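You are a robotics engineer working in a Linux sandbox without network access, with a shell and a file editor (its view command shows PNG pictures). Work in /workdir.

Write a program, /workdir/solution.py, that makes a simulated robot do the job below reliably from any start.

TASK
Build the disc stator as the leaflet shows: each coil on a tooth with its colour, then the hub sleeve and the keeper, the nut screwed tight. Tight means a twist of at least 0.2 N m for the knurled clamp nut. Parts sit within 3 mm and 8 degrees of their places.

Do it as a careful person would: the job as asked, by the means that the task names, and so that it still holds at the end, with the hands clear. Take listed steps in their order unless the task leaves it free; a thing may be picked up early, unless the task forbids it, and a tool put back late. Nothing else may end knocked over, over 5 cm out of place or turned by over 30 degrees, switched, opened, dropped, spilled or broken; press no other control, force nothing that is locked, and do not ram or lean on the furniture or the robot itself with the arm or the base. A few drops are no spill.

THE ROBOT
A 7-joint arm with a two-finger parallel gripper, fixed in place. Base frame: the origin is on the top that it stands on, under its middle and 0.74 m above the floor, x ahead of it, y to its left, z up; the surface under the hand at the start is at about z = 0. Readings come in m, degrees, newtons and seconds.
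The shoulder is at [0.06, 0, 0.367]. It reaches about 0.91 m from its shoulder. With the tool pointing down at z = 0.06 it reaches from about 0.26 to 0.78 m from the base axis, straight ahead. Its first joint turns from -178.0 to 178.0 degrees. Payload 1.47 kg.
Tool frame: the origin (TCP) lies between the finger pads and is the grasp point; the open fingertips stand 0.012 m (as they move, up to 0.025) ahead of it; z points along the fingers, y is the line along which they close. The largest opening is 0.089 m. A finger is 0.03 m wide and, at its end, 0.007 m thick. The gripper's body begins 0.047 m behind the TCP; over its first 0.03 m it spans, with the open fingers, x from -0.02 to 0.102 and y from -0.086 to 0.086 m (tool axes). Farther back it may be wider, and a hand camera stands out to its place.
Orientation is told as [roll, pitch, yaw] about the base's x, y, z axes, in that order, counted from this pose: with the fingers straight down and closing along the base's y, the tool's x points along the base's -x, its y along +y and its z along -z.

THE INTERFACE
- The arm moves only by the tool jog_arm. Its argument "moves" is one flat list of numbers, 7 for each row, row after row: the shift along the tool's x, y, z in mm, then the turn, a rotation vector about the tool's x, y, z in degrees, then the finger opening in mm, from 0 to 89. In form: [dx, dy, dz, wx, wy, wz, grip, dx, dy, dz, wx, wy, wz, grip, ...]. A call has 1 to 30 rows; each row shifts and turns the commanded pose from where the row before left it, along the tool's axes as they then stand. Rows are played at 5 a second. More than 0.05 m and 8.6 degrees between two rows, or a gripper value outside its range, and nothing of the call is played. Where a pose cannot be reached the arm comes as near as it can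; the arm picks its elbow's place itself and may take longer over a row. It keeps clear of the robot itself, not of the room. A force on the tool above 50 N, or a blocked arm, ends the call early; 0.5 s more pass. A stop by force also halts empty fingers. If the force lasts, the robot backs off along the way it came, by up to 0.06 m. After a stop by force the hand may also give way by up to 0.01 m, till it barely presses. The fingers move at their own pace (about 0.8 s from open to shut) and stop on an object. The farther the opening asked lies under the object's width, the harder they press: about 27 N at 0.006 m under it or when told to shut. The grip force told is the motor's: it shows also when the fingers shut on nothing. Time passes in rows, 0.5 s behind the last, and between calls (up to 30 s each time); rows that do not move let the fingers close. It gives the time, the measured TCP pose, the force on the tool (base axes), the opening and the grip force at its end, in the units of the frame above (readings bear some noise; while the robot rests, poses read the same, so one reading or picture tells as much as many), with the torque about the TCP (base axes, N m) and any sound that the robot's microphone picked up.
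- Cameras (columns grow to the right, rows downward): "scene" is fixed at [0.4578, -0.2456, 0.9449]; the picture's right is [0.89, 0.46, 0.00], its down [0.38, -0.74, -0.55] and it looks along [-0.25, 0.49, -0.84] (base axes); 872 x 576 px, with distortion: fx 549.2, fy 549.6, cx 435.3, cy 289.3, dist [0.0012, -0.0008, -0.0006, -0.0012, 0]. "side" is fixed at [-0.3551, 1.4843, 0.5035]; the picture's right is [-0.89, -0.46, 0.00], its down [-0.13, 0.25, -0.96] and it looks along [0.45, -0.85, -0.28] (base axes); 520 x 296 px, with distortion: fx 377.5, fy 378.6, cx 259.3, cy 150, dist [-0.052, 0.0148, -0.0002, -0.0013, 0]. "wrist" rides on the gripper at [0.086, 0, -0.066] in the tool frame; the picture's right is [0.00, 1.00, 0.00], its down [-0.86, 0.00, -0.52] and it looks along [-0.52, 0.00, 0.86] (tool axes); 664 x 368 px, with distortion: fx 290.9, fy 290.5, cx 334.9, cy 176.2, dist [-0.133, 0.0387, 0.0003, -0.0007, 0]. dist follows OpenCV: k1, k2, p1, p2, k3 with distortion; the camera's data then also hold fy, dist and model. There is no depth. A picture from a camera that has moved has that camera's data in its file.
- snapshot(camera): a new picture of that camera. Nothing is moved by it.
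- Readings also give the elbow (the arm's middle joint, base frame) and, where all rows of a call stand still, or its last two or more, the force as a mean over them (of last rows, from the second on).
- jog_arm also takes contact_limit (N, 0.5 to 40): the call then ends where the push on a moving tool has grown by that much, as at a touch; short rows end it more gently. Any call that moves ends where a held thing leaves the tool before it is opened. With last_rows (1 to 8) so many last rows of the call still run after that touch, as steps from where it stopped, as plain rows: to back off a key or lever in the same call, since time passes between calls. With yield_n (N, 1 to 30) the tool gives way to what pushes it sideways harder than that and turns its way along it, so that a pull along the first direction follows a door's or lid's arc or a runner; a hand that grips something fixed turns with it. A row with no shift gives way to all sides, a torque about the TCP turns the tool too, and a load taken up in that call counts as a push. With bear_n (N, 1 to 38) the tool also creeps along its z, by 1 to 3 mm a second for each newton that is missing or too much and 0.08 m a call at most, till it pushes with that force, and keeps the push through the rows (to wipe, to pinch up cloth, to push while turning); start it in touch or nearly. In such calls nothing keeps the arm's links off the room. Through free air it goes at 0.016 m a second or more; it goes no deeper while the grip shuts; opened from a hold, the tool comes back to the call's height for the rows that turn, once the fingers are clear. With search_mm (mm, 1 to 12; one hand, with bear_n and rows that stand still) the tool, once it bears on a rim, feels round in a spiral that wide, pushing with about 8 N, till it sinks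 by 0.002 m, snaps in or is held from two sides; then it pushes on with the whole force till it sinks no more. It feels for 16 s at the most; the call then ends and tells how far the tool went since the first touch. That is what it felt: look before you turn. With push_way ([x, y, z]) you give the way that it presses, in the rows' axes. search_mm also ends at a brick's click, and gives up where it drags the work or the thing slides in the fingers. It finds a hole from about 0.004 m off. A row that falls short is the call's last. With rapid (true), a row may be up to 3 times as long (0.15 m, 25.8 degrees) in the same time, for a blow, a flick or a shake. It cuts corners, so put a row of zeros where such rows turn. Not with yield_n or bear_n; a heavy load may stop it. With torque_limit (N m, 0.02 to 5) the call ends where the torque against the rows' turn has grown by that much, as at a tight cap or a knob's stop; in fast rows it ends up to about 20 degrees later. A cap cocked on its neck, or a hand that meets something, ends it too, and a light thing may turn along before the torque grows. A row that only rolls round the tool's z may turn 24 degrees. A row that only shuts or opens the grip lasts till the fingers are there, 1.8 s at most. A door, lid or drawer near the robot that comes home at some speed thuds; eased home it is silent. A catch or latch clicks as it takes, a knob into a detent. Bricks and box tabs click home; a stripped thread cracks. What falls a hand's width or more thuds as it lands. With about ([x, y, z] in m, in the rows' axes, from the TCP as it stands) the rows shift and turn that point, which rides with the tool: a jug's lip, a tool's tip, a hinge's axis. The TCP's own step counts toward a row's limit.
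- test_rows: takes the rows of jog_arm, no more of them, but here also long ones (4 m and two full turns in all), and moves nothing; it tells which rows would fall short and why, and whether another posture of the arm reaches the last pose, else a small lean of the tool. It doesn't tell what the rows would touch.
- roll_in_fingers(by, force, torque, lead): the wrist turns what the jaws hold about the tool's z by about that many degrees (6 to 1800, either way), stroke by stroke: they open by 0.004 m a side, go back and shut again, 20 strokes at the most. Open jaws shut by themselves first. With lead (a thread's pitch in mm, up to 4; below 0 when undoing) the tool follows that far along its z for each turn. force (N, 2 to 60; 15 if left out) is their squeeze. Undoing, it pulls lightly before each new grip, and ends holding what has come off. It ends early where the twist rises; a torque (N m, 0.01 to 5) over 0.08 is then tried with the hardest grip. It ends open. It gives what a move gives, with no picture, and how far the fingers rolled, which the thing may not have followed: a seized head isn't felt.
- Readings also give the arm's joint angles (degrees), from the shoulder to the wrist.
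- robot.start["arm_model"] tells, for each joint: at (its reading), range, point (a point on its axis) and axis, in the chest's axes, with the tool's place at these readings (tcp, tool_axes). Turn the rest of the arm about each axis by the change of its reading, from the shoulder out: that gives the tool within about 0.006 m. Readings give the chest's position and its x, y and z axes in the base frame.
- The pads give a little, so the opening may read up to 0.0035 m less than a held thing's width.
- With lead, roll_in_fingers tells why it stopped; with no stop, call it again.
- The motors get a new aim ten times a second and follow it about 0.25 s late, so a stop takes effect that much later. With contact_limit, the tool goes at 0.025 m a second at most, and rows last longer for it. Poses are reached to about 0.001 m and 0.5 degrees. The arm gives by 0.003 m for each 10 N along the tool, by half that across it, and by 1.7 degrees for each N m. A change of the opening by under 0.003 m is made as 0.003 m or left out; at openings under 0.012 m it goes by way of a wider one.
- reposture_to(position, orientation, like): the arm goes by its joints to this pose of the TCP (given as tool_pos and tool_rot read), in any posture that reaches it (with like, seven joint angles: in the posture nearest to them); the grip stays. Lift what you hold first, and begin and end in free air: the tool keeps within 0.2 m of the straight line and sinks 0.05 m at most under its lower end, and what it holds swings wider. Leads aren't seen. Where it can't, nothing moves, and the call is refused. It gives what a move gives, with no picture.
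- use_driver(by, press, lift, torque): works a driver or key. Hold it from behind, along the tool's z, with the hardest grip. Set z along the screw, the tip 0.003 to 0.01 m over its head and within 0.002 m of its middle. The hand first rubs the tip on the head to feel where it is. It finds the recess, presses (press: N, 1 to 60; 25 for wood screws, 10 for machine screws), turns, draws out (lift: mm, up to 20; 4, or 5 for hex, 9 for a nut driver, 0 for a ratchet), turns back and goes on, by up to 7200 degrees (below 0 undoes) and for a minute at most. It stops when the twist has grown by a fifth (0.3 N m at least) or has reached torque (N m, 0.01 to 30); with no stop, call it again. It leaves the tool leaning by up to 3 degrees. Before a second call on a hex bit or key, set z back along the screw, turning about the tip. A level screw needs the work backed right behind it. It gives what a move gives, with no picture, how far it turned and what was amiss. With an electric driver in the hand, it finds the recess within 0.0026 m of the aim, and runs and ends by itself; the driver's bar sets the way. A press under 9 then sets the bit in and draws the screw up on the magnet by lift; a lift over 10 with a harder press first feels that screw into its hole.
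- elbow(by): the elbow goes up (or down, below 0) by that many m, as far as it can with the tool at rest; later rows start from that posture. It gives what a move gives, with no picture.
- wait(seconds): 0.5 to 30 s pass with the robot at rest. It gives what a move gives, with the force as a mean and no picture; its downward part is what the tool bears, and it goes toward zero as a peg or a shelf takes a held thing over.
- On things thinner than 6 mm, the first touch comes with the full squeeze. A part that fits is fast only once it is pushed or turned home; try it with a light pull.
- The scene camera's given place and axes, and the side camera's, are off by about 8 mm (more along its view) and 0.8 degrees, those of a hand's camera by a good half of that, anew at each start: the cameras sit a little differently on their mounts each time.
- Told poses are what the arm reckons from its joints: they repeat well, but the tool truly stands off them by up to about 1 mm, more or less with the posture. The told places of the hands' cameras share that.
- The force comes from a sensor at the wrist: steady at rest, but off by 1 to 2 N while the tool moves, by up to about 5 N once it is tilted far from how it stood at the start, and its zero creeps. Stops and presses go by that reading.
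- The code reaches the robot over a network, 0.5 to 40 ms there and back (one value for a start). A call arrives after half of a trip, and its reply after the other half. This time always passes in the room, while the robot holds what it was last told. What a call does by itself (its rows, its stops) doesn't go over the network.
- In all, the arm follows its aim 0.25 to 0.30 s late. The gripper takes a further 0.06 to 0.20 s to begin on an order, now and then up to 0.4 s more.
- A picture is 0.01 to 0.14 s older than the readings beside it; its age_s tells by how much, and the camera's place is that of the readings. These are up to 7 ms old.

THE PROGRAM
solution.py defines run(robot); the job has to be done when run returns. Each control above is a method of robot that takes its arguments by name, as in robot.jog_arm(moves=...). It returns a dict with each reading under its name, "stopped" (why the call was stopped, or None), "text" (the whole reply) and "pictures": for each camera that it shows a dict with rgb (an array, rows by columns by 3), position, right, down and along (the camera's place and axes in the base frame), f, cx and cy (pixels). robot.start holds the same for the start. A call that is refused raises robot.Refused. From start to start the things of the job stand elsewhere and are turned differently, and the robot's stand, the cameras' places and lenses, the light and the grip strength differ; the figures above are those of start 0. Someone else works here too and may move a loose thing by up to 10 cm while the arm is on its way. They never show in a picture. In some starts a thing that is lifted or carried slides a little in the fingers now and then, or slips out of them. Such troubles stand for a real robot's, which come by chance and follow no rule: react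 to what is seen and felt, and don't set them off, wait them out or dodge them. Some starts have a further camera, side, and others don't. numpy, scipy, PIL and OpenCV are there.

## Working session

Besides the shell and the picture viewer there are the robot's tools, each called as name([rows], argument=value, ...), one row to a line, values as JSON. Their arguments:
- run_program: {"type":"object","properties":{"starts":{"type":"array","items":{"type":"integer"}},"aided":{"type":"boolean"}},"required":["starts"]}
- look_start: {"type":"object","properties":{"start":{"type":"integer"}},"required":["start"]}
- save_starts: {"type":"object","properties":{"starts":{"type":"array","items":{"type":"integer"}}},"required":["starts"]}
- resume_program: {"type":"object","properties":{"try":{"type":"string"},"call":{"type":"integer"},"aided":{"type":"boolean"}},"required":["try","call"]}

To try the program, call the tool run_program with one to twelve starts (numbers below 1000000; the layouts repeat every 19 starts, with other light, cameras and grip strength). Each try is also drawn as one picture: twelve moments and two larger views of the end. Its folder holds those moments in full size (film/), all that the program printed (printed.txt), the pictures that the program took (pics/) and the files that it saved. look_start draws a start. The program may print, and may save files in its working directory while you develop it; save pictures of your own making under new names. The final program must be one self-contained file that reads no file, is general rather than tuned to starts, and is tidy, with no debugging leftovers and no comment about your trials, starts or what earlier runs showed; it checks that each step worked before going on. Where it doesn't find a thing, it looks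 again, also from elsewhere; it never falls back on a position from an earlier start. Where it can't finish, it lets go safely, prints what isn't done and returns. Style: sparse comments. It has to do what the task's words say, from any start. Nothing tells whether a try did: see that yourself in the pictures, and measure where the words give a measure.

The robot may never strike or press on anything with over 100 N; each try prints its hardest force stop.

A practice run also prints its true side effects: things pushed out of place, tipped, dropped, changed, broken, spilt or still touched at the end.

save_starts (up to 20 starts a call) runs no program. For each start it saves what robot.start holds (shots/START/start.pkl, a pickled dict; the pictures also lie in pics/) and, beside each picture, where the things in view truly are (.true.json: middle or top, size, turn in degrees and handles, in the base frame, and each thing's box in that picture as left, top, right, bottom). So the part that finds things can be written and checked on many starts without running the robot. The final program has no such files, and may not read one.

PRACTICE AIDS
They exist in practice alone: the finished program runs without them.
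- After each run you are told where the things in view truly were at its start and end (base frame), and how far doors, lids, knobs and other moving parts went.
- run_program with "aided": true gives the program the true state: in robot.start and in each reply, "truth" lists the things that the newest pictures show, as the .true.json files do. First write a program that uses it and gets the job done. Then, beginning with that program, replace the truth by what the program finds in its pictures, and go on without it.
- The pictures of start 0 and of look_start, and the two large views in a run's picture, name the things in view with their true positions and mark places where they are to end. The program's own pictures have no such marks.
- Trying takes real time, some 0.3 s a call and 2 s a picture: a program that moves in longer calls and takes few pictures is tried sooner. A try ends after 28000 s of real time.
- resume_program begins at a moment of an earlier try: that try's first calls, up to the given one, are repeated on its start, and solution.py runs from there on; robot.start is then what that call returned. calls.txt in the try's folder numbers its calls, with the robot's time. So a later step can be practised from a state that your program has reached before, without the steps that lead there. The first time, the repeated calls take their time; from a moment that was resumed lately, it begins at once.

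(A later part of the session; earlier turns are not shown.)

```bash
cd /workdir/src; sed -n 420,770p f_job.py; cat g_run.py y_drop.py z_hook.py
```

```text
    def recheck(self, part, view, tolerance, sure=False):
        """Brings a standing part's pose up to date; it is trouble if it has moved by more than the tolerance.

        Unless it is sure to be there, a part that does not show is looked for anew."""
        before = part.pose
        for within, least in ((0.012, 0.3), (0.12, 0.45)) if view else ():
            for found in find_parts(view, part.kind, before, within):
                if found.score > least and self.is_new(found, part):
                    part.pose = found.pose if part.kind.coil else flat(*found.pose[:2, 3], yaw_of(before))
                    if apart(part.pose, before) > tolerance or abs(yaw_of(inverse(before) @ part.pose)) > rad(12):
                        raise Trouble(f"the {part.kind.name} part is not where it was")
                    return
        if view and not sure:
            self.forget(part)
            raise Trouble(f"the {part.kind.name} part has gone")

    def shift(self, part):
        """Draws a part that offers no grip into the open, with the shut fingertips in its hole."""
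        arm, room, kind, options = self.arm, self.room, part.kind, []
        if not part.fallen:
            self.recheck(part, self.look_at(part.pose[:3, 3], 0.18), 0.008)
        body = place(raised(part.pose, 0.002), outline(kind))

        def strains(poses):
            free = [room.clearance(raised(poses, by), hand(0.0), disc="fine", skip=part) for by in (0.0, HOVER)]
            return np.array([strain(pose, least) for pose, least in zip(poses, np.minimum(*free))])

        starts = hooks(part, len(self.views))
        starts = starts[room.clearance(starts, hand(0.0)[::16], disc="fine", skip=part) > 0.004][:1500]
        costs = strains(starts) + 2 * starts[:, 2, 2]
        starts, costs = starts[np.argsort(costs)[:30]], np.sort(costs)[:30]
        for shift in ring(0.025 if apart(part.pose, room.disc) < DISC_RADIUS else 0.08):
            way = np.vstack([body + share * shift for share in (0.25, 0.5, 0.75, 1.0)])
            blocked = room.distance(way, "fine", part).min() < 0.002 or not room.table[room.index(way)].any()
            after = flat(*(part.pose[:3, 3] + shift)[:2], yaw_of(part.pose))
            grip = 20 if blocked else min(self.pick_strain(part, grasp, after)[0] for grasp in grasps(kind)[::3])
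            total = costs + min(grip, 10 + 10 * blocked) + strains(frame(shift) @ starts)
            options += [(cost, start, shift) for cost, start in zip(total, starts) if np.isfinite(cost)]
        tried = len(self.refused)
        for cost, start, shift in sorted(options, key=lambda option: option[0]):
            if len(self.refused) < tried + 10 and not self.was_refused(start):
                self.refused.append(start)
                if self.travel(raised(start, HOVER), 0.0, [start, frame(shift) @ start]):
                    touched = arm.line(raised(start, -0.002), step=0.004, contact_limit=3)
                    print("> drag", np.round(start[:3, 3], 3), np.round(shift, 3), np.round(np.degrees(polar_of(start)[3:])), "%.1f %.4f" % (cost, arm.pose[2, 3] - start[2, 3]), arm.reply["ft_force"])  # DEV
                    arm.line(frame(shift - (0, 0, 0.001 * bool(touched))) @ arm.pose, step=0.008, contact_limit=10)
                    arm.line(raised(arm.pose, HOVER))
                    part.pose = frame(shift) @ part.pose
                    self.forget(part)
                    raise Trouble(f"the {kind.name} part offers no grip")
        self.forget(part)
        raise Trouble(f"there is no room to take the {kind.name} part")

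    def measure_held(self, view):
        """Finds how the part sits in the fingers, in which it may have slid."""
        def attempt(x, z, spread):
            guess = view.tool @ frame((x, 0, z)) @ self.held
            return fit(view, contours(view, self.kind, guess), guess, spread)

        found = attempt(0, 0, GRIPPED)
        print("  held q %.2f" % found.quality, end="")  # DEV
        if found.quality < 0.65:
            slid = max((attempt(x, z, SLID) for x in (0, -0.005, 0.005) for z in (0.001, 0.006)), key=lambda f: f.quality)
            found = slid if slid.quality > found.quality + 0.15 else found
            print("/%.2f" % slid.quality, end="")  # DEV
        print(np.round(as_six(inverse(view.tool @ self.held) @ found.pose) * ([1000] * 3 + [57.3] * 3), 1), end="")  # DEV
        if found.quality > 0.45:
            self.held = inverse(view.tool) @ found.pose
        view.hidden.append(place(view.tool @ self.held, outline(self.kind)))

    def measure_disc(self, view):
        """Brings the disc's pose up to date; tells whether it shows about where it was."""
        disc = self.room.disc
        found = fit_disc(view, disc, SETTLED)
        print(" disc q %.2f" % found.quality, np.round(as_six(inverse(disc) @ found.pose) * ([1000] * 3 + [57.3] * 3), 1)[[0, 1, 2, 5]])  # DEV
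        if found.quality < 0.6 or apart(found.pose, disc) > 0.006:
            return False
        self.room.disc = flat(*found.pose[:2, 3], yaw_of(found.pose))
        return True

    def find_disc_again(self):
        old = self.room.disc
        for distance, twist in ((0.22, None), (0.30, 0.0), (0.25, rad(90)), (0.25, rad(-90))):
            view = self.look_at(old[:3, 3] + (0, 0, TOOTH_TOP), distance, twist)
            found = find_disc(view, old, 0.14) if view else Fit(old)
            if found.quality > 0.45:
                pose = same_turn(flat(*found.pose[:2, 3], yaw_of(found.pose)), old)
                turns = [pose @ flat(0, 0, angle) for angle in wrap(TOOTH_ANGLES)]
                self.room.disc = max(turns, key=lambda disc: self.likeness(view, disc) - 0.01 * abs(yaw_of(inverse(old) @ disc)))
                return
        raise Trouble("the disc is not in sight")

    def likeness(self, view, disc):
        """How well the dots and the coils fitted so far agree with the disc standing so."""
        score = sum(COLOURS[i] == colour for i, colour in zip(dot_colours(view, disc).argmax(1), self.teeth))
        for kind, slot in self.room.fitted[:9]:
            rim = view.project(place(self.room.seat(kind, slot, disc), coil_edge(COIL_RIM / 2, kind.height)[0]))
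            score += np.median(view.strength(kind.name, view.sample(view.rgb, rim))) > 0.1
        return score

    def aim(self, slot, above):
        """The tool pose that holds the part level, this far above its seat."""
        return raised(self.room.seat(self.kind, slot), above) @ inverse(self.held)

    def insert(self, slot):
        arm, kind = self.arm, self.kind
        entry = self.entry(kind) - kind.seat
        final = entry - 0.003 if kind is NUT else self.let_go_height(kind, self.grasp)
        for sought in (False, True):
            if (self.put_strain(kind, self.grasp, slot) == np.inf
                    or not self.travel(self.aim(slot, entry + 0.012), then=[self.aim(slot, final)])):
                self.refused.append(self.aim(slot, final))
                raise Trouble("the arm cannot get to the disc that way")
            if self.measure() or sought:
                break
            self.find_disc_again()
        for offset in [(0, 0), (0, 0), (1.5, 0), (-1.5, 0), (0, 1.5), (0, -1.5)]:
            shift = frame((*np.multiply(offset, 0.001), 0))
            arm.line(shift @ self.aim(slot, entry + 0.005))
            self.check_grip()
            stopped = arm.line(shift @ self.aim(slot, final - 0.0005), step=0.004, contact_limit=5)
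            self.check_grip()
            print("  in h %.1f" % (((arm.pose @ self.held)[2, 3] - kind.seat) * 1000), np.round(1000 * (inverse(self.room.seat(kind, slot)) @ arm.pose @ self.held)[:2, 3], 1), arm.reply["ft_force"], bool(stopped))  # DEV
            if self.has_taken() if kind is NUT else not stopped or self.is_on() or self.feel_in():
                return
            arm.line(self.aim(slot, entry + 0.012))
            self.check_grip()
            self.measure()
        raise Trouble(f"the {kind.name} part does not go on")

    def measure(self):
        view = self.look()
        if self.kind is NUT and NUT in self.dropped:
            self.check_way_up(view)
        self.measure_held(view)
        return self.measure_disc(view)

    def check_way_up(self, view):
        """A nut that has been dropped may be upside down, which its collar gives away."""
        over = self.held @ frame((0, 0, NUT.height), FLIP)
        right, wrong = (fit(view, contours(view, NUT, pose), pose, GRIPPED).quality for pose in view.tool @ [self.held, over])
        print("  way up %.2f %.2f" % (right, wrong))  # DEV
        if right < 0.6 and wrong > max(0.4, right - 0.05):
            self.held, self.grasp = over, Grasp(inverse(over), NUT.width, 0.0)
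            raise Trouble("the nut is upside down")

    def is_on(self):
        return (self.arm.pose @ self.held)[2, 3] < self.entry(self.kind) - 0.0048

    def feel_in(self):
        """Lets a part that rests on its tooth or stud feel round until it sinks."""
        arm = self.arm
        arm.read(self.robot.jog_arm(moves=arm.rows([arm.pose] * 3, arm.opening), bear_n=7, search_mm=3,
                                    push_way=(-arm.pose[2, :3]).tolist()))
        self.check_grip()
        print("  felt h %.1f" % (((arm.pose @ self.held)[2, 3] - self.kind.seat) * 1000), arm.reply["ft_force"], (arm.reply["stopped"] or "")[:50], arm.reply["time_s"])  # DEV
        return self.is_on()

    def has_taken(self):
        """Turns the nut a little, pressed on the stud, and tells whether it then withstands a light pull."""
        arm = self.arm
        arm.screw(0.0015, rad(40))
        pressed = arm.reply["ft_force"][2]  # DEV
        arm.screw(-0.0035, 0.0)
        print("  pull", pressed, arm.reply["ft_force"][2])  # DEV
        self.check_grip()
        return arm.reply["ft_force"][2] < -4.0

    def let_go(self, gap, rise):
        arm = self.arm
        self.kind = self.held = None
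        arm.grip(arm.width + gap)
        arm.line(raised(arm.pose, rise))

    def confirm(self, kind, slot):
        """Checks that a part that was let go lies on its seat; in doubt, presses it down and feels its height."""
        arm, seat, view = self.arm, self.room.seat(kind, slot), self.look()
        found = fit(view, contours(view, kind, seat), seat, SEATED)
        error = inverse(seat) @ found.pose
        print("  seated q %.2f" % found.quality, np.round(as_six(error) * ([1000] * 3 + [57.3] * 3), 1))  # DEV
        if found.quality > 0.55 and error[2, 3] < 0.002 and tilt_of(error) < rad(4):
            return
        opening = kind.width - 0.010
        top = frame((0, 0, kind.height + tip_ahead(opening)))
        poses = [top @ frame(rotation=grasp.pose[:3, :3]) for grasp in grasps(kind) if grasp.plain]
        for pose in sorted((seat @ pose for pose in poses), key=lambda pose: abs(polar_of(pose)[3] - polar_of(arm.pose)[3])):
            above = raised(pose, self.entry(kind) + 0.03 - kind.seat - kind.height)
            if abs(polar_of(pose)[3]) < MAX_TWIST and self.travel(above, opening, [pose]):
                touched = arm.line(raised(pose, -0.005), step=0.004, contact_limit=8)
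                height = arm.pose[2, 3] - pose[2, 3]
                print("  pressed %.1f" % (1000 * height), bool(touched))  # DEV
                arm.line(above)
                if touched and height < 0.002:
                    return
                self.leads.append(seat[:2, 3])
                raise Trouble(f"the {kind.name} part is not on its seat")

    def set_aside(self, wanted):
        """Sets the held part down on a free spot, if it can upright and ready for the wanted grasp."""
        arm, room, kind, grasp = self.arm, self.room, self.kind, self.grasp
        space = room.open_table()[::4, ::4]
        spots, space = room.cells[::4, ::4][space > 0.03], space[space > 0.03]
        reach = norm(spots - SHOULDER[:2], axis=1)
        for part in room.parts:
            space = np.minimum(space, norm(spots - part.pose[:2, 3], axis=1) - part.kind.radius)
        costs = (norm(spots - arm.pose[:2, 3], axis=1) + norm(spots - room.disc[:2, 3], axis=1)
                 + 15 * np.maximum(0.05 + kind.radius - space, 0) + 5 * np.maximum(abs(reach - 0.45) - 0.12, 0))
        rest, options = resting(kind, grasp), []
        upright = rest[2, 2] > 0.99
        for i in np.argsort(costs)[:60:6]:
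            for yaw in rad(np.arange(0, 360, 30)):
                pose = flat(*spots[i], yaw) @ rest
                cost = self.pick_strain(None, grasp, pose)[0]
                if kind.coil and upright:
                    cost += self.pick_strain(None, wanted, pose)[0]
                twist = abs(polar_of(pose @ grasp.pose)[3] - polar_of(arm.pose)[3])
                if np.isfinite(cost):
                    options.append((costs[i] + cost + 0.2 * twist, pose))
        for _, pose in sorted(options, key=lambda option: option[0])[:8]:
            if self.travel(raised(pose, LIFT) @ inverse(self.held), then=[pose @ inverse(self.held)]):
                if shows_top(arm.pose, Part(kind, arm.pose @ self.held, fallen=not upright)):
                    self.measure_held(self.look())
                arm.line(raised(pose, 0.008) @ inverse(self.held))
                arm.line(raised(pose, -0.002) @ inverse(self.held), step=0.003, contact_limit=4)
                self.check_grip()
                self.let_go(GAP, LIFT)
                room.parts.append(Part(kind, pose, staged=True, fallen=not upright))
                if tilt_of(pose) > 0.1:
                    self.forget(room.parts[-1])
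                return
        raise Trouble("there is no free spot on the table")

    def fit_part(self, kind):
        """Takes a part of this kind, a fallen one first, and fits it or sets it down for a better grip."""
        parts = [part for part in self.room.parts if part.kind is kind]
        parts = [part for part in parts if part.fallen] or parts
        puts = self.plan_puts(kind)
        wanted = min(puts, key=lambda grasp: puts[grasp][0])
        if puts[wanted][0] == np.inf:
            self.refused.clear()
            raise Trouble(f"there is no room to fit a {kind.name} part")
        part, grasp, opening, slot = self.plan_pick(parts, puts) or self.shift(parts[0])
        self.pick(part, grasp, opening)
        if slot is None:
            self.set_aside(wanted)
            return
        self.insert(slot)
        if kind is NUT:
            self.let_go(0.012, 0.0)
        else:
            self.let_go(0.008, self.entry(kind) + 0.025 - kind.seat)
            self.confirm(kind, slot)
        self.room.fitted.append((kind, slot))

    def screw(self):
        """Runs the nut down, then tightens it with the hardest grip until it stands a twist of over 0.2 N m."""
        arm, opening = self.arm, NUT.width + 0.012
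        home = polar_of(self.room.seat(NUT, 0.0) @ grasps(NUT)[0].pose) + (0, 0, 0.002, 0, 0, 0)
        arm.opening = opening
        for first, last in rad([(-88, 88), (-88, 0), (0, 88), (-40, 40), (-88, -40), (40, 88)]):
            start = np.r_[home[:3], first, 0, 0]
            poses = sweep(start, np.r_[home[:3], last, 0, 0], angle=rad(20))
            if self.room.clearance(poses, hand(opening), disc=None).min() > 0.005 and not arm.shortfall(poses, opening):
                break
        limits, stage, turned = (0.15, 0.32, 0.32, 0.27, 0.24, 0.21), 0, 0.0
        while turned < rad(3600):
            arm.screw(0.0, first - polar_of(arm.pose)[3], rad(15))
            arm.swing(start)
            arm.grip(0.0)
            if abs(arm.width - NUT.width) > 0.004:
                arm.grip(opening)
                raise Trouble("the nut is not between the fingers")
            print("  grip", arm.reply["grip_force"], arm.reply["ft_force"], end="")  # DEV
            angle, step = (min(last - first, rad(80)), rad(3)) if stage else (last - first, rad(8))
            stopped = arm.screw(0.0 if stage else NUT_PITCH * angle / (2 * np.pi), angle, step, torque_limit=limits[stage])
            print(" limit", limits[stage], "%.0f" % np.degrees(polar_of(arm.pose)[3]), arm.reply["ft_force"], arm.reply["moment"][2], (stopped or "")[:50])  # DEV
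            arm.grip(opening)
            firm = "torque" in (stopped or "")
            if firm and stage >= 3:
                return
            stage = (stage + 1) % len(limits) if firm or stage else 0
            turned += angle
        raise Trouble("the nut is not tight")

    # ------------------------------------------------------------ the whole

    def prepare(self):
        self.arm.unfold()
        self.scan()
        self.survey()
        self.persist(self.calibrate, lambda: self.survey(rad(17)), 3)
        self.redraw()
        self.take_stock(self.views)
        print([(p.kind.name[:3], round(float(p.score), 2)) for p in self.room.parts], self.room.leaflet is not None)  # DEV

    def persist(self, step, remedy, tries):
        for left in reversed(range(tries)):
            try:
                return step()
            except (Trouble, self.robot.Refused) as trouble:
                print("  TROUBLE", trouble, self.arm.reply["time_s"])  # DEV
                if not left or isinstance(trouble, Lost):
                    raise
                remedy()

    def recover(self):
        """Empties the hand after a mishap."""
        if self.room.leaflet is None:
            self.room.find_leaflet()
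        if self.kind is not None:
            self.persist(lambda: self.kind is None or self.set_aside(self.grasp), lambda: None, 3)

    def add(self, kind):
        count = self.left(kind)
        for _ in range(5):
            if self.missing(kind):
                self.search(kind)
            if self.left(kind) == count:
                self.fit_part(kind)
            if self.left(kind) < count:
                return
        raise Trouble(f"no grip on the {kind.name} part serves to fit it")

    def build(self):
        self.prepare()
        for kind in KINDS:
            for _ in range(kind.count):
                self.persist(lambda: self.add(kind), self.recover, 10)
        self.persist(self.screw, self.recover, 2)

    def withdraw(self):
        """Sets down what is still held and takes the hand clear."""
        arm = self.arm
        with suppress(Exception):
            self.recover()
        if self.kind is not None:
            arm.line(raised(arm.pose, -(arm.pose @ self.held)[2, 3]), step=0.004, contact_limit=4)
            self.let_go(0.008, LIFT)
        for rise in (0.12, 0.08, 0.04):
            poses = [raised(arm.pose, rise * share) for share in (0.5, 1.0)]
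            if self.room.clearance(poses, hand(arm.width), disc=None).min() > 0.003:
                arm.line(poses[-1])
                break


def same_turn(pose, disc):
    """The disc pose turned by whole teeth so that it comes nearest to an earlier one."""
    teeth = np.round(wrap(yaw_of(disc) - yaw_of(pose)) / TOOTH_ANGLES[1])
    return pose @ flat(0, 0, teeth * TOOTH_ANGLES[1])


def run(robot):
    job = Job(robot)
    try:
        job.build()
    except Exception as trouble:
        import traceback; print(">" * (not isinstance(trouble, Trouble)) + traceback.format_exc()[-600:])  # DEV
        left = [f"{job.left(kind)} x {kind.name}" for kind in KINDS if job.left(kind)]
        print(f"Stopped: {trouble}. Not done: {', '.join(left + ['tightening the nut'])}.")
    else:
        print("The stator is built and the nut is tight.")
    with suppress(robot.Refused):
        job.withdraw()


_rng = np.random.default_rng()
import os as _os, re as _re
_m = _re.search(r"start(\d+)", _os.getcwd()); _S = int(_m.group(1)) if _m else -1
_P = {"coil": 0.08, "other": 0.8} if _S >= 1000 else {"coil": 0, "other": 0}
_dropped = {}
_insert, _swing = Job.insert, Arm.swing
def _insert2(self, slot):
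    key = len(self.room.fitted)
    self.arm._drop = (self, _rng.uniform(0.0, 0.16)) if _rng.random() < _P["coil" if self.kind.coil else "other"] and _dropped.get(key, 0) < (2 if self.kind is NUT else 1) else None
    try: return _insert(self, slot)
    finally: self.arm._drop = None
def _swing2(self, polar):
    if getattr(self, "_drop", None):
        job, r = self._drop
        r = max(r, 0.065) if job.kind.coil else r
        poses = sweep(polar_of(self.pose), polar)[1:]
        near = [i for i, p in enumerate(poses) if apart(p, job.room.disc) < r + 0.005]
        if near:
            self._drop = None; _dropped[len(job.room.fitted)] = _dropped.get(len(job.room.fitted), 0) + 1
            i = near[0]
            rows = self.rows([self.pose, *poses[:i + 2]], self.opening)
            for k in range(i, len(rows) // 7): rows[7 * k + 6] = 1000 * self.width + 12
            rows += [0, 0, 0, 0, 0, 0, 1000 * self.width + 12] * 2
            self.read(self.robot.jog_arm(moves=rows)); self.grip(self.opening)
            t = [(x["centre"], x["tilt"]) for x in self.robot.snapshot(camera="scene").get("truth", []) if job.kind.name in x["name"]]
            print("> DROP", job.kind.name, "r %.3f" % apart(self.pose, job.room.disc), [x for x in t if 3 < x[1] < 177 or x[0][2] > 0.024][:2], self.reply["time_s"])
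            return "dropped"
    return _swing(self, polar)
Job.insert, Arm.swing = _insert2, _swing2


import pickle as _pickle, time as _time
_JOBS = []
_init = Job.__init__
def _init2(self, robot): _JOBS.append(self); self.kind = self.held = None; _init(self, robot)
Job.__init__ = _init2
class _Recorder:
    def __init__(s, robot):
        s._r = robot; s.Refused = robot.Refused; s.start = robot.start; s._f = open('log.pkl', 'wb'); s._save('start', {}, robot.start)
    def _save(s, name, k, d):
        d = dict(d)
        if _JOBS: j = _JOBS[-1]; d['_state'] = (j.kind and j.kind.name, j.held, j.room.disc, j.camera.error)
        if d.get('pictures'):
            d['pictures'] = {c: {**p, 'rgb': cv2.imencode('.png', np.asarray(p['rgb']))[1]} for c, p in d['pictures'].items()}
        _pickle.dump((name, k, d), s._f); s._f.flush()
    def __getattr__(s, name):
        def call(**k):
            try: d = getattr(s._r, name)(**k)
            except s.Refused as e:
                s._save(name, k, {'refused': str(e)}); raise
            s._save(name, k, d); return d
        return call
_run = run
_out = open('dev.txt', 'w'); _print = print
def print(*a, **k):
    _print(*a, file=_out, flush=True, **k)
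    if a and isinstance(a[0], str) and a[0].startswith(('Stopped', 'The st', 'real', '>')): _print(*a)
def run(robot):
    import os; print('cwd', os.getcwd())
    t = _time.time(); c = _time.process_time()
    try: _run(_Recorder(robot))
    finally: print('real %.0f s, cpu %.0f s' % (_time.time() - t, _time.process_time() - c))
```

```bash
cd /workdir/src; cat d_room.py e_grasp.py
```

```text
# ---------------------------------------------------------------- the room

def over_plate(spots, margin):
    return ((spots > PLATE[0, :2] - margin) & (spots < PLATE[1, :2] + margin)).all(-1)


class Room:
    """Free space as the pictures have proved it; whatever is unproved counts as an obstacle."""
    CELL, CORNER, SIZE = 0.005, np.array([-0.7, -1.0]), (360, 400)
    LEVELS = (0.0, 0.03, 0.06, 0.12, 0.20, 0.30)

    def __init__(self):
        self.cells = np.moveaxis(np.indices(self.SIZE), 0, -1) * self.CELL + self.CORNER
        self.free = np.zeros((len(self.LEVELS), *self.SIZE), bool)
        self.table = np.zeros(self.SIZE, bool)
        self.gaps = None
        self.leaflet = None
        self.walled = False
        self.disc = None
        self.parts = []
        self.fitted = []

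    def carve(self, view):
        bright = cv2.blur(view.rgb[..., 1], (5, 5)) > 0.65 * view.camera.table[1]
        layers = np.dstack([view.bare(), bright]).astype(np.float32)
        distance = norm(self.cells - view.pose[:2, 3], axis=2)
        for level, z in enumerate(self.LEVELS):
            if z < view.pose[2, 3] - 0.08:
                seen = view.sample(layers, view.project(np.dstack([self.cells, np.full(self.SIZE, z)]))) > 0.9
                seen &= distance[..., None] < 2.2 * (view.pose[2, 3] - z)
                self.free[level:] |= seen[..., 0]
                self.table |= seen.all(2) & (level == 0)
        self.gaps = None

    def index(self, points):
        cell = np.round((points[..., :2] - self.CORNER) / self.CELL).astype(int)
        return np.clip(cell[..., 0], 0, self.SIZE[0] - 1), np.clip(cell[..., 1], 0, self.SIZE[1] - 1)

    def find_leaflet(self):
        """Finds the leaflet's foot: a straight edge of its width with bare table ahead and at both ends.

        Where no table shows behind it, a wall is taken to stand there."""
        table = self.free[0].astype(np.float32)
        half = LEAFLET_WIDTH / 2
        spots = np.moveaxis(np.indices((340, 340)), 0, -1) * self.CELL - 0.85

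        def mean(total, u0, u1, v0, v1):
            u0, u1, v0, v1 = (60 + int(round(value / self.CELL)) for value in (u0, u1, v0, v1))
            box = [total[u:u + 340, v:v + 340] for u in (u0, u1) for v in (v0, v1)]
            return (box[0] - box[1] - box[2] + box[3]) / ((u1 - u0) * (v1 - v0))

        best = 0.0
        for yaw in rad(np.arange(-180, 180, 2.0)):
            world = spots @ turn((0, 0, yaw))[:2, :2].T + (0.2, 0.0)
            total = cv2.integral(np.pad(table[self.index(world)], 60))
            ahead = mean(total, -0.015, 0, -half, half)
            foot = 1 - mean(total, 0, 0.015, -half, half)
            body = 1 - mean(total, 0.015, LEAFLET_RIDGE, -half, half)
            ends = [mean(total, 0, 0.02, v, v + 0.05) for v in (-half - 0.05, half)]
            score = ahead * foot * body ** 2 * np.minimum(*ends) ** 0.3 * (ends[0] + ends[1]) ** 0.1
            plate = cv2.integral(np.pad(over_plate(world, -0.02).astype(np.float32), 60))
            score *= mean(plate, 0, LEAFLET_RIDGE, -half, half) < 0.01
            score *= (SHOULDER[:2] - world) @ (np.cos(yaw), np.sin(yaw)) < 0.1  # it does not turn its back on the robot
            if score.max() > max(best, 0.62):
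                best = score.max()
                spot = world[np.unravel_index(score.argmax(), score.shape)]
                self.leaflet = flat(*spot, yaw) @ frame((-self.CELL / 2, -self.CELL / 2, 0))
        if self.leaflet is not None:
            u, v, _ = place(inverse(self.leaflet), np.pad(self.cells[self.table], ((0, 0), (0, 1)))).T
            self.walled = ((u > LEAFLET_DEPTH + 0.15) & (abs(v) < 0.5)).sum() * self.CELL ** 2 < 0.01
        self.gaps = None

    def leaflet_distance(self, points):
        u, v, z = np.moveaxis(place(inverse(self.leaflet), points), -1, 0)
        face = (LEAFLET_RIDGE * z - LEAFLET_TOP * u) / np.hypot(LEAFLET_RIDGE, LEAFLET_TOP)
        return np.maximum.reduce([face, abs(v) - LEAFLET_WIDTH / 2, u - LEAFLET_DEPTH, z - LEAFLET_TOP])

    def excuse(self, pose, radius, levels=None):
        """Takes a known thing out of the map, as it has a model of its own."""
        self.free[:levels, norm(self.cells - pose[:2, 3], axis=2) < radius] = True
        self.gaps = None

    def measure_gaps(self):
        known = over_plate(self.cells, 0.025)
        if self.leaflet is not None:
            known |= self.leaflet_distance(np.dstack([self.cells, np.zeros(self.SIZE)])) < 0.02
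        self.gaps = []
        for z, free in zip(self.LEVELS, self.free):
            speck = np.ones((3, 3) if z < 0.1 else (13, 13), np.uint8)
            blocked = cv2.morphologyEx((~free & ~known).astype(np.uint8), cv2.MORPH_OPEN, speck)
            self.gaps.append(cv2.distanceTransform(1 - blocked, cv2.DIST_L2, 5) * self.CELL)

    def fixed_distance(self, points):
        """Distance to the leaflet and to all that is not known to be free."""
        if self.gaps is None:
            self.measure_gaps()
        cell, z = self.index(points), points[:, 2]
        distances = [np.maximum(gap[cell], z - top) for gap, top in zip(self.gaps, self.LEVELS[1:] + (9.0,))]
        if self.leaflet is not None:
            distances.append(self.leaflet_distance(points) - 0.003)
        return np.minimum.reduce(distances)

    def distance(self, points, disc="rough", skip=None):
        """Distance to everything, with the disc as a "rough" drum, "fine" with all that is on it, or left out."""
        distance = self.fixed_distance(points)
        outside = np.maximum(PLATE[0] - points, points - PLATE[1])
        distance = np.minimum(distance, norm(np.maximum(outside, 0), axis=1) + np.minimum(outside.max(1), 0))
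        pillars = list(PILLARS)
        if disc == "rough" and self.disc is not None:
            x, y = self.disc[:2, 3]
            pillars += [(x, y, DISC_RADIUS, TOOTH_TOP), (x, y, 0.018, STUD_TOP)]
        elif disc == "fine":
            distance = np.minimum(distance, self.stator_distance(points))
        for x, y, radius, top in pillars:
            aside = np.hypot(points[:, 0] - x, points[:, 1] - y) - radius
            distance = np.minimum(distance, np.maximum(aside, points[:, 2] - top))
        return np.minimum(distance, parts_distance([part for part in self.parts if part is not skip], points))

    def seated(self):
        return [Part(kind, self.seat(kind, slot)) for kind, slot in self.fitted]

    def stator_distance(self, points):
        return np.minimum(disc_distance(self.disc, points), parts_distance(self.seated(), points))

    def lookalikes(self):
        """The known things as (looks, points), which a fallen part must not be taken for."""
        known = [(MISLEADS[part.kind.name], place(part.pose, outline(part.kind))) for part in self.parts + self.seated()]
        known += [((*COLOURS, "nut"), place(self.disc, dot + ring(DOT_RADIUS + 0.001))) for dot in DOTS]
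        return known

    def open_sight(self, view):
        """1 for each pixel whose line of sight meets nothing known or unproved but the stator."""
        eye, rays = view.pose[:3, 3], view.rays(4)
        drops = np.linspace(0.005, min(eye[2], LEAFLET_TOP), 22)[:, None, None] - eye[2]
        points = eye + rays * (drops / np.minimum(rays[..., 2], -0.05))[..., None]
        free = self.distance(points.reshape(-1, 3), None).reshape(points.shape[:3]).min(0) > 0.002
        return cv2.resize(cv2.erode(free.astype(np.float32), np.ones((5, 5), np.uint8)), view.rgb.shape[1::-1])

    @staticmethod
    def hidden(tool, points):
        """The share of these points that the robot's plate hides from the wrist camera."""
        rays = np.linspace(points, place(tool, CAMERA[None]), 30)
        return ((rays > PLATE[0]) & (rays < PLATE[1])).all(2).any(0).mean()

    def seat(self, kind, slot, disc=None):
        """Where a part belongs; slot is the tooth for a coil and a free angle for the others."""
        disc = self.disc if disc is None else disc
        if kind.coil:
            return disc @ flat(0, 0, TOOTH_ANGLES[slot]) @ flat(TOOTH_CIRCLE, 0, 0, kind.seat)
        return disc @ flat(0, 0, slot, kind.seat)

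    def tabletop(self):
        """1 for each cell of the table, also under the disc and under small things."""
        table = self.table | (norm(self.cells - self.disc[:2, 3], axis=2) < DISC_RADIUS + 0.02)
        return cv2.morphologyEx(table.astype(np.uint8), cv2.MORPH_CLOSE, np.ones((21, 21), np.uint8))

    def open_table(self):
        """For each cell, how far it is from there to the nearest thing or edge of the table."""
        table = self.tabletop()
        space = cv2.distanceTransform(table, cv2.DIST_L2, 5) * self.CELL
        spots = self.cells[table > 0]
        things = [self.distance(np.c_[spots, np.full(len(spots), z)]) for z in (0.01, 0.09)]
        things[1] = np.where(things[1] < 0.02, 0.0, np.inf)
        space[table > 0] = np.minimum.reduce([space[table > 0] - 0.02, *things])
        return space

    def clearance(self, poses, points, **options):
        """For each tool pose, the least room around the given tool points and the arm; -1 if out of reach."""
        poses = np.reshape(poses, (-1, 4, 4))
        balls, elbow, span = arm_balls(poses)
        hand = self.distance(place(poses, points).reshape(-1, 3), **options).reshape(len(poses), -1).min(1)
        arm = self.fixed_distance(balls.reshape(-1, 3)).reshape(len(poses), -1).min(1) - 0.05
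        if self.walled:
            arm = np.minimum(arm, LEAFLET_DEPTH - 0.04 - place(inverse(self.leaflet), elbow)[:, 0])
        return np.where((span > 0.135) & (span < 0.644), np.minimum(hand, arm), -1.0)

    def route(self, start, goal, points, carrying=False):
        """The cheapest chain of polar poses from start to goal with room to spare, or None.

        A part is carried low and over bare table as far as that can be done."""
        ends = self.clearance(pose_at([start, goal]), points)
        nodes, margins = [start, goal], list(np.minimum(0.015, ends - 0.002))
        for end in (start, goal):
            for height in {end[2], *(z for z in (0.075, 0.11, 0.16, 0.38) if z > end[2] + 0.01)}:
                for reach in {end[1], end[1] + 0.05, max(end[1] - 0.08, 0.2), 0.2, 0.3, 0.42}:
                    nodes += [np.r_[end[0], reach, height, end[3:]], np.r_[end[0], reach, height, 0, 0, 0]]
                for shift in (-0.07, 0.07):
                    nodes.append(np.r_[end[0] + shift / end[1], end[1], height, end[3] + shift / end[1], end[4:]])
            nodes += [polar_of(pose_at(end)[0] @ frame((0, 0, -back))) for back in (0.05, 0.12)]
            for spot in place(self.disc, ring(DISC_RADIUS + 0.06, 0.0, 12)) if carrying else ():
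                nodes += [np.r_[polar_of(frame(spot))[:2], height, end[3:]] for height in (start[2], goal[2] + 0.005)]
        room = self.clearance(pose_at(nodes[2:]), points)
        nodes = np.array(nodes[:2] + [node for node, free in zip(nodes[2:], room) if free > 0.009])
        margins += list(np.minimum(0.015, room[room > 0.009] - 0.002))

        first, change = nodes[:, None], nodes[None] - nodes[:, None]
        middle = first + change / 2
        length = norm([change[..., 0] * middle[..., 1], change[..., 1], change[..., 2]], axis=0)
        plain = length + 0.2 * (abs(change[..., 0] - change[..., 3]) + norm(change[..., 4:], axis=2)) + 0.1
        cost = plain.copy()
        if carrying:
            bearing, reach = (first[..., i] + np.linspace(0.03, 0.97, 16)[:, None, None] * change[..., i] for i in (0, 1))
            below = np.stack([SHOULDER[0] + reach * np.cos(bearing), reach * np.sin(bearing)], -1)
            risk = np.clip(1.3 - self.open_table() / 0.035, 0, 1)[self.index(below)].mean(0)
            cost += length * (12 * np.maximum(middle[..., 2] - 0.05, 0) + 8 * risk)

        def passable(a, b, generous):
            poses = sweep(nodes[a], nodes[b], 0.015, rad(8))
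            gain = np.linspace(0, 0.25 * length[a, b], len(poses))
            enough = 0.012 if generous else max(0.002, min(margins[a], margins[b]))
            needed = np.minimum(enough, np.minimum(margins[a] + gain, margins[b] + gain[::-1]))
            return (self.clearance(poses, points) >= needed).all()

        for generous in (True, False):
            queue, done = [(0.0, 0.0, (0,))], set()
            while queue:
                _, spent, chain = heapq.heappop(queue)
                last = chain[-1]
                if last in done or len(chain) > 1 and not passable(chain[-2], last, generous):
                    continue
                if last == 1:
                    return nodes[list(chain[1:])]
                done.add(last)
                for other in set(range(len(nodes))) - done:
                    total = spent + cost[last, other]
                    if len(chain) < 6 or other == 1:
                        heapq.heappush(queue, (total + (other != 1) * 1.3 * plain[other, 1], total, chain + (other,)))
        return None


# ---------------------------------------------------------------- grasps

@dataclass(frozen=True, eq=False)
class Grasp:
    pose: np.ndarray  # the tool in the part's frame
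    width: float
    awkward: float

    @property
    def plain(self):
        return self.awkward == 0


@lru_cache(maxsize=None)
def grasps(kind):
    """Ways to take a standing part. A coil goes by its parallel sides, or by a slanted side and a corner."""
    if kind.coil:
        axes = [(0.0, (0.0, 0.0), kind.width)]
        axes += [(side * rad(110), (0.0064, -side * 0.003), 0.047) for side in (1, -1)]
    else:
        axes = [(angle, (0.0, 0.0), kind.width) for angle in rad(np.arange(0, 180, 15))]
    result = []
    for axis, middle, width in axes:
        for heading in (axis + np.pi / 2, axis - np.pi / 2):
            for pitch in rad([0, 8, -8, 16, -16, 24, -24, 32, -32, 40, -40]):
                rotation = turn((0, 0, heading)) @ FLIP @ turn((0, pitch, 0))
                lowest = 0.005 if kind is NUT else 0.006 if kind is KEEPER else 0.008 - 0.004 * abs(pitch)
                position = np.r_[middle, 0.0] - 0.011 * rotation[:, 2]
                position[2] = lowest + tip_ahead(width) * np.cos(pitch) + 0.015 * abs(np.sin(pitch))
                result.append(Grasp(frame(position, rotation), width, 0.7 * (width != kind.width) + 2.0 * abs(pitch)))
    return result


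@lru_cache(maxsize=None)
def tight_grasps(kind):
    """Further ways to take a part that is hemmed in or has fallen: from any side, off centre, high up or crosswise."""
    pitches = np.outer([20, 35, 48, 90] + [125, 130] * (kind is NUT), (1, -1))
    points = outline(kind) if kind.coil else ring(kind.width / 2, 0.0, 24)
    result = []
    for heading in rad(np.arange(0, 360, 15)):
        along, across = (points @ turn((0, 0, heading))).T[:2]
        width, middle = np.ptp(across), (across.max() + across.min()) / 2
        ends = np.mean([along[side * across > (side * across).max() - 0.001].mean() for side in (1, -1)])
        for pitch, aside, high in product(rad([0, *pitches.flat]), (0, 0.006, -0.006, 0.011, -0.011), (False, True)):
            rotation = turn((0, 0, heading)) @ FLIP @ turn((0, pitch, 0))
            touch = turn((0, 0, heading)) @ (ends, middle, kind.height - (0.004 if high else 0.009))
            pose = frame(touch - rotation @ (aside, 0, tip_ahead(width) - 0.004), rotation)
            if place(pose, hand(width))[:, 2].min() > 0.004 or abs(pitch) > rad(80) and kind is not KEEPER and not high:
                result.append(Grasp(pose, width, 1.3 + 60 * (width - kind.width) + abs(pitch) + 50 * abs(aside) + 0.4 * high))
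    return result


@lru_cache(maxsize=None)
def resting(kind, grasp):
    """The most upright pose in which a grasp can let a part go on the table; from 50 degrees it tips onto its foot."""
    for tilt in rad([0, 35, -35, 42, -42, 49, -49, 90, -90, 100, -100, 180]):
        rest = frame(rotation=turn(tilt * grasp.pose[:3, 1]))
        tool = rest @ grasp.pose
        foot, tips = place(rest, outline(kind))[:, 2].min(), place(tool, hand(grasp.width))[:, 2].min() - 0.0025
        if tool[2, 2] < -0.55 and tips > foot - 0.005:
            return raised(rest, -min(foot, tips))
    return None


def hand(opening, kind=None, held=None):
    """Points of the hand and, if given, of the part that it holds."""
    points = hand_points(round(1000 * opening))
    return points if kind is None else np.vstack([points, place(held, outline(kind))])


def hooks(part, seed):
    """Random tool poses in which a corner of the shut fingertips dips into a part's hole."""
    random, body = np.random.default_rng(seed), place(part.pose, outline(part.kind))
    angles = random.uniform((0, rad(20), 0), (2 * np.pi, rad(52), 2 * np.pi), (20000, 3))
    angles = angles[abs(np.sin(2 * angles[:, 2])) > 0.3]
    poses = np.tile(np.eye(4), (len(angles), 1, 1))
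    poses[:, :3, :3] = Rotation.from_euler("ZYZ", angles).as_matrix() @ FLIP
    corners = place(poses, np.array([(x, y, tip_ahead(0.0)) for x in (-0.015, 0.015) for y in (-0.008, 0.008)]))
    play = 0.004 * part.kind.coil * random.uniform(-1, 1, (len(poses), 3)) * (1, 1, 0)
    hole = np.r_[body.mean(0)[:2], body[:, 2].max() - 0.007]
    poses[:, :3, 3] = hole + play - corners[np.arange(len(poses)), corners[..., 2].argmin(1)]
    return poses


def shows_top(tool, part):
    """Whether from this tool pose the wrist camera sees a standing part's top well."""
    sight = tool[:3, :3] @ CAMERA + tool[:3, 3] - part.pose[:3, 3] - (0, 0, part.kind.height)
    return (not part.fallen and sight[2] > 0.4 * norm(sight[:2])
            and Room.hidden(tool, place(part.pose, outline(part.kind))) < 0.2)


def strain(pose, room):
    """What speaks against a tool pose that has this much room; infinite if it cannot be used."""
    twist = abs(polar_of(pose)[3])
    if room < 0.001 or twist > MAX_TWIST:
        return np.inf
    span = arm_balls(pose[None])[2][0]
    return 120 * max(0.012 - room, 0) + 1000 * max(0.003 - room, 0) + 0.1 * twist + 1.5 * max(twist - rad(120), 0) + 60 * max(span - 0.63, 0) + 20 * max(0.18 - span, 0)
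```

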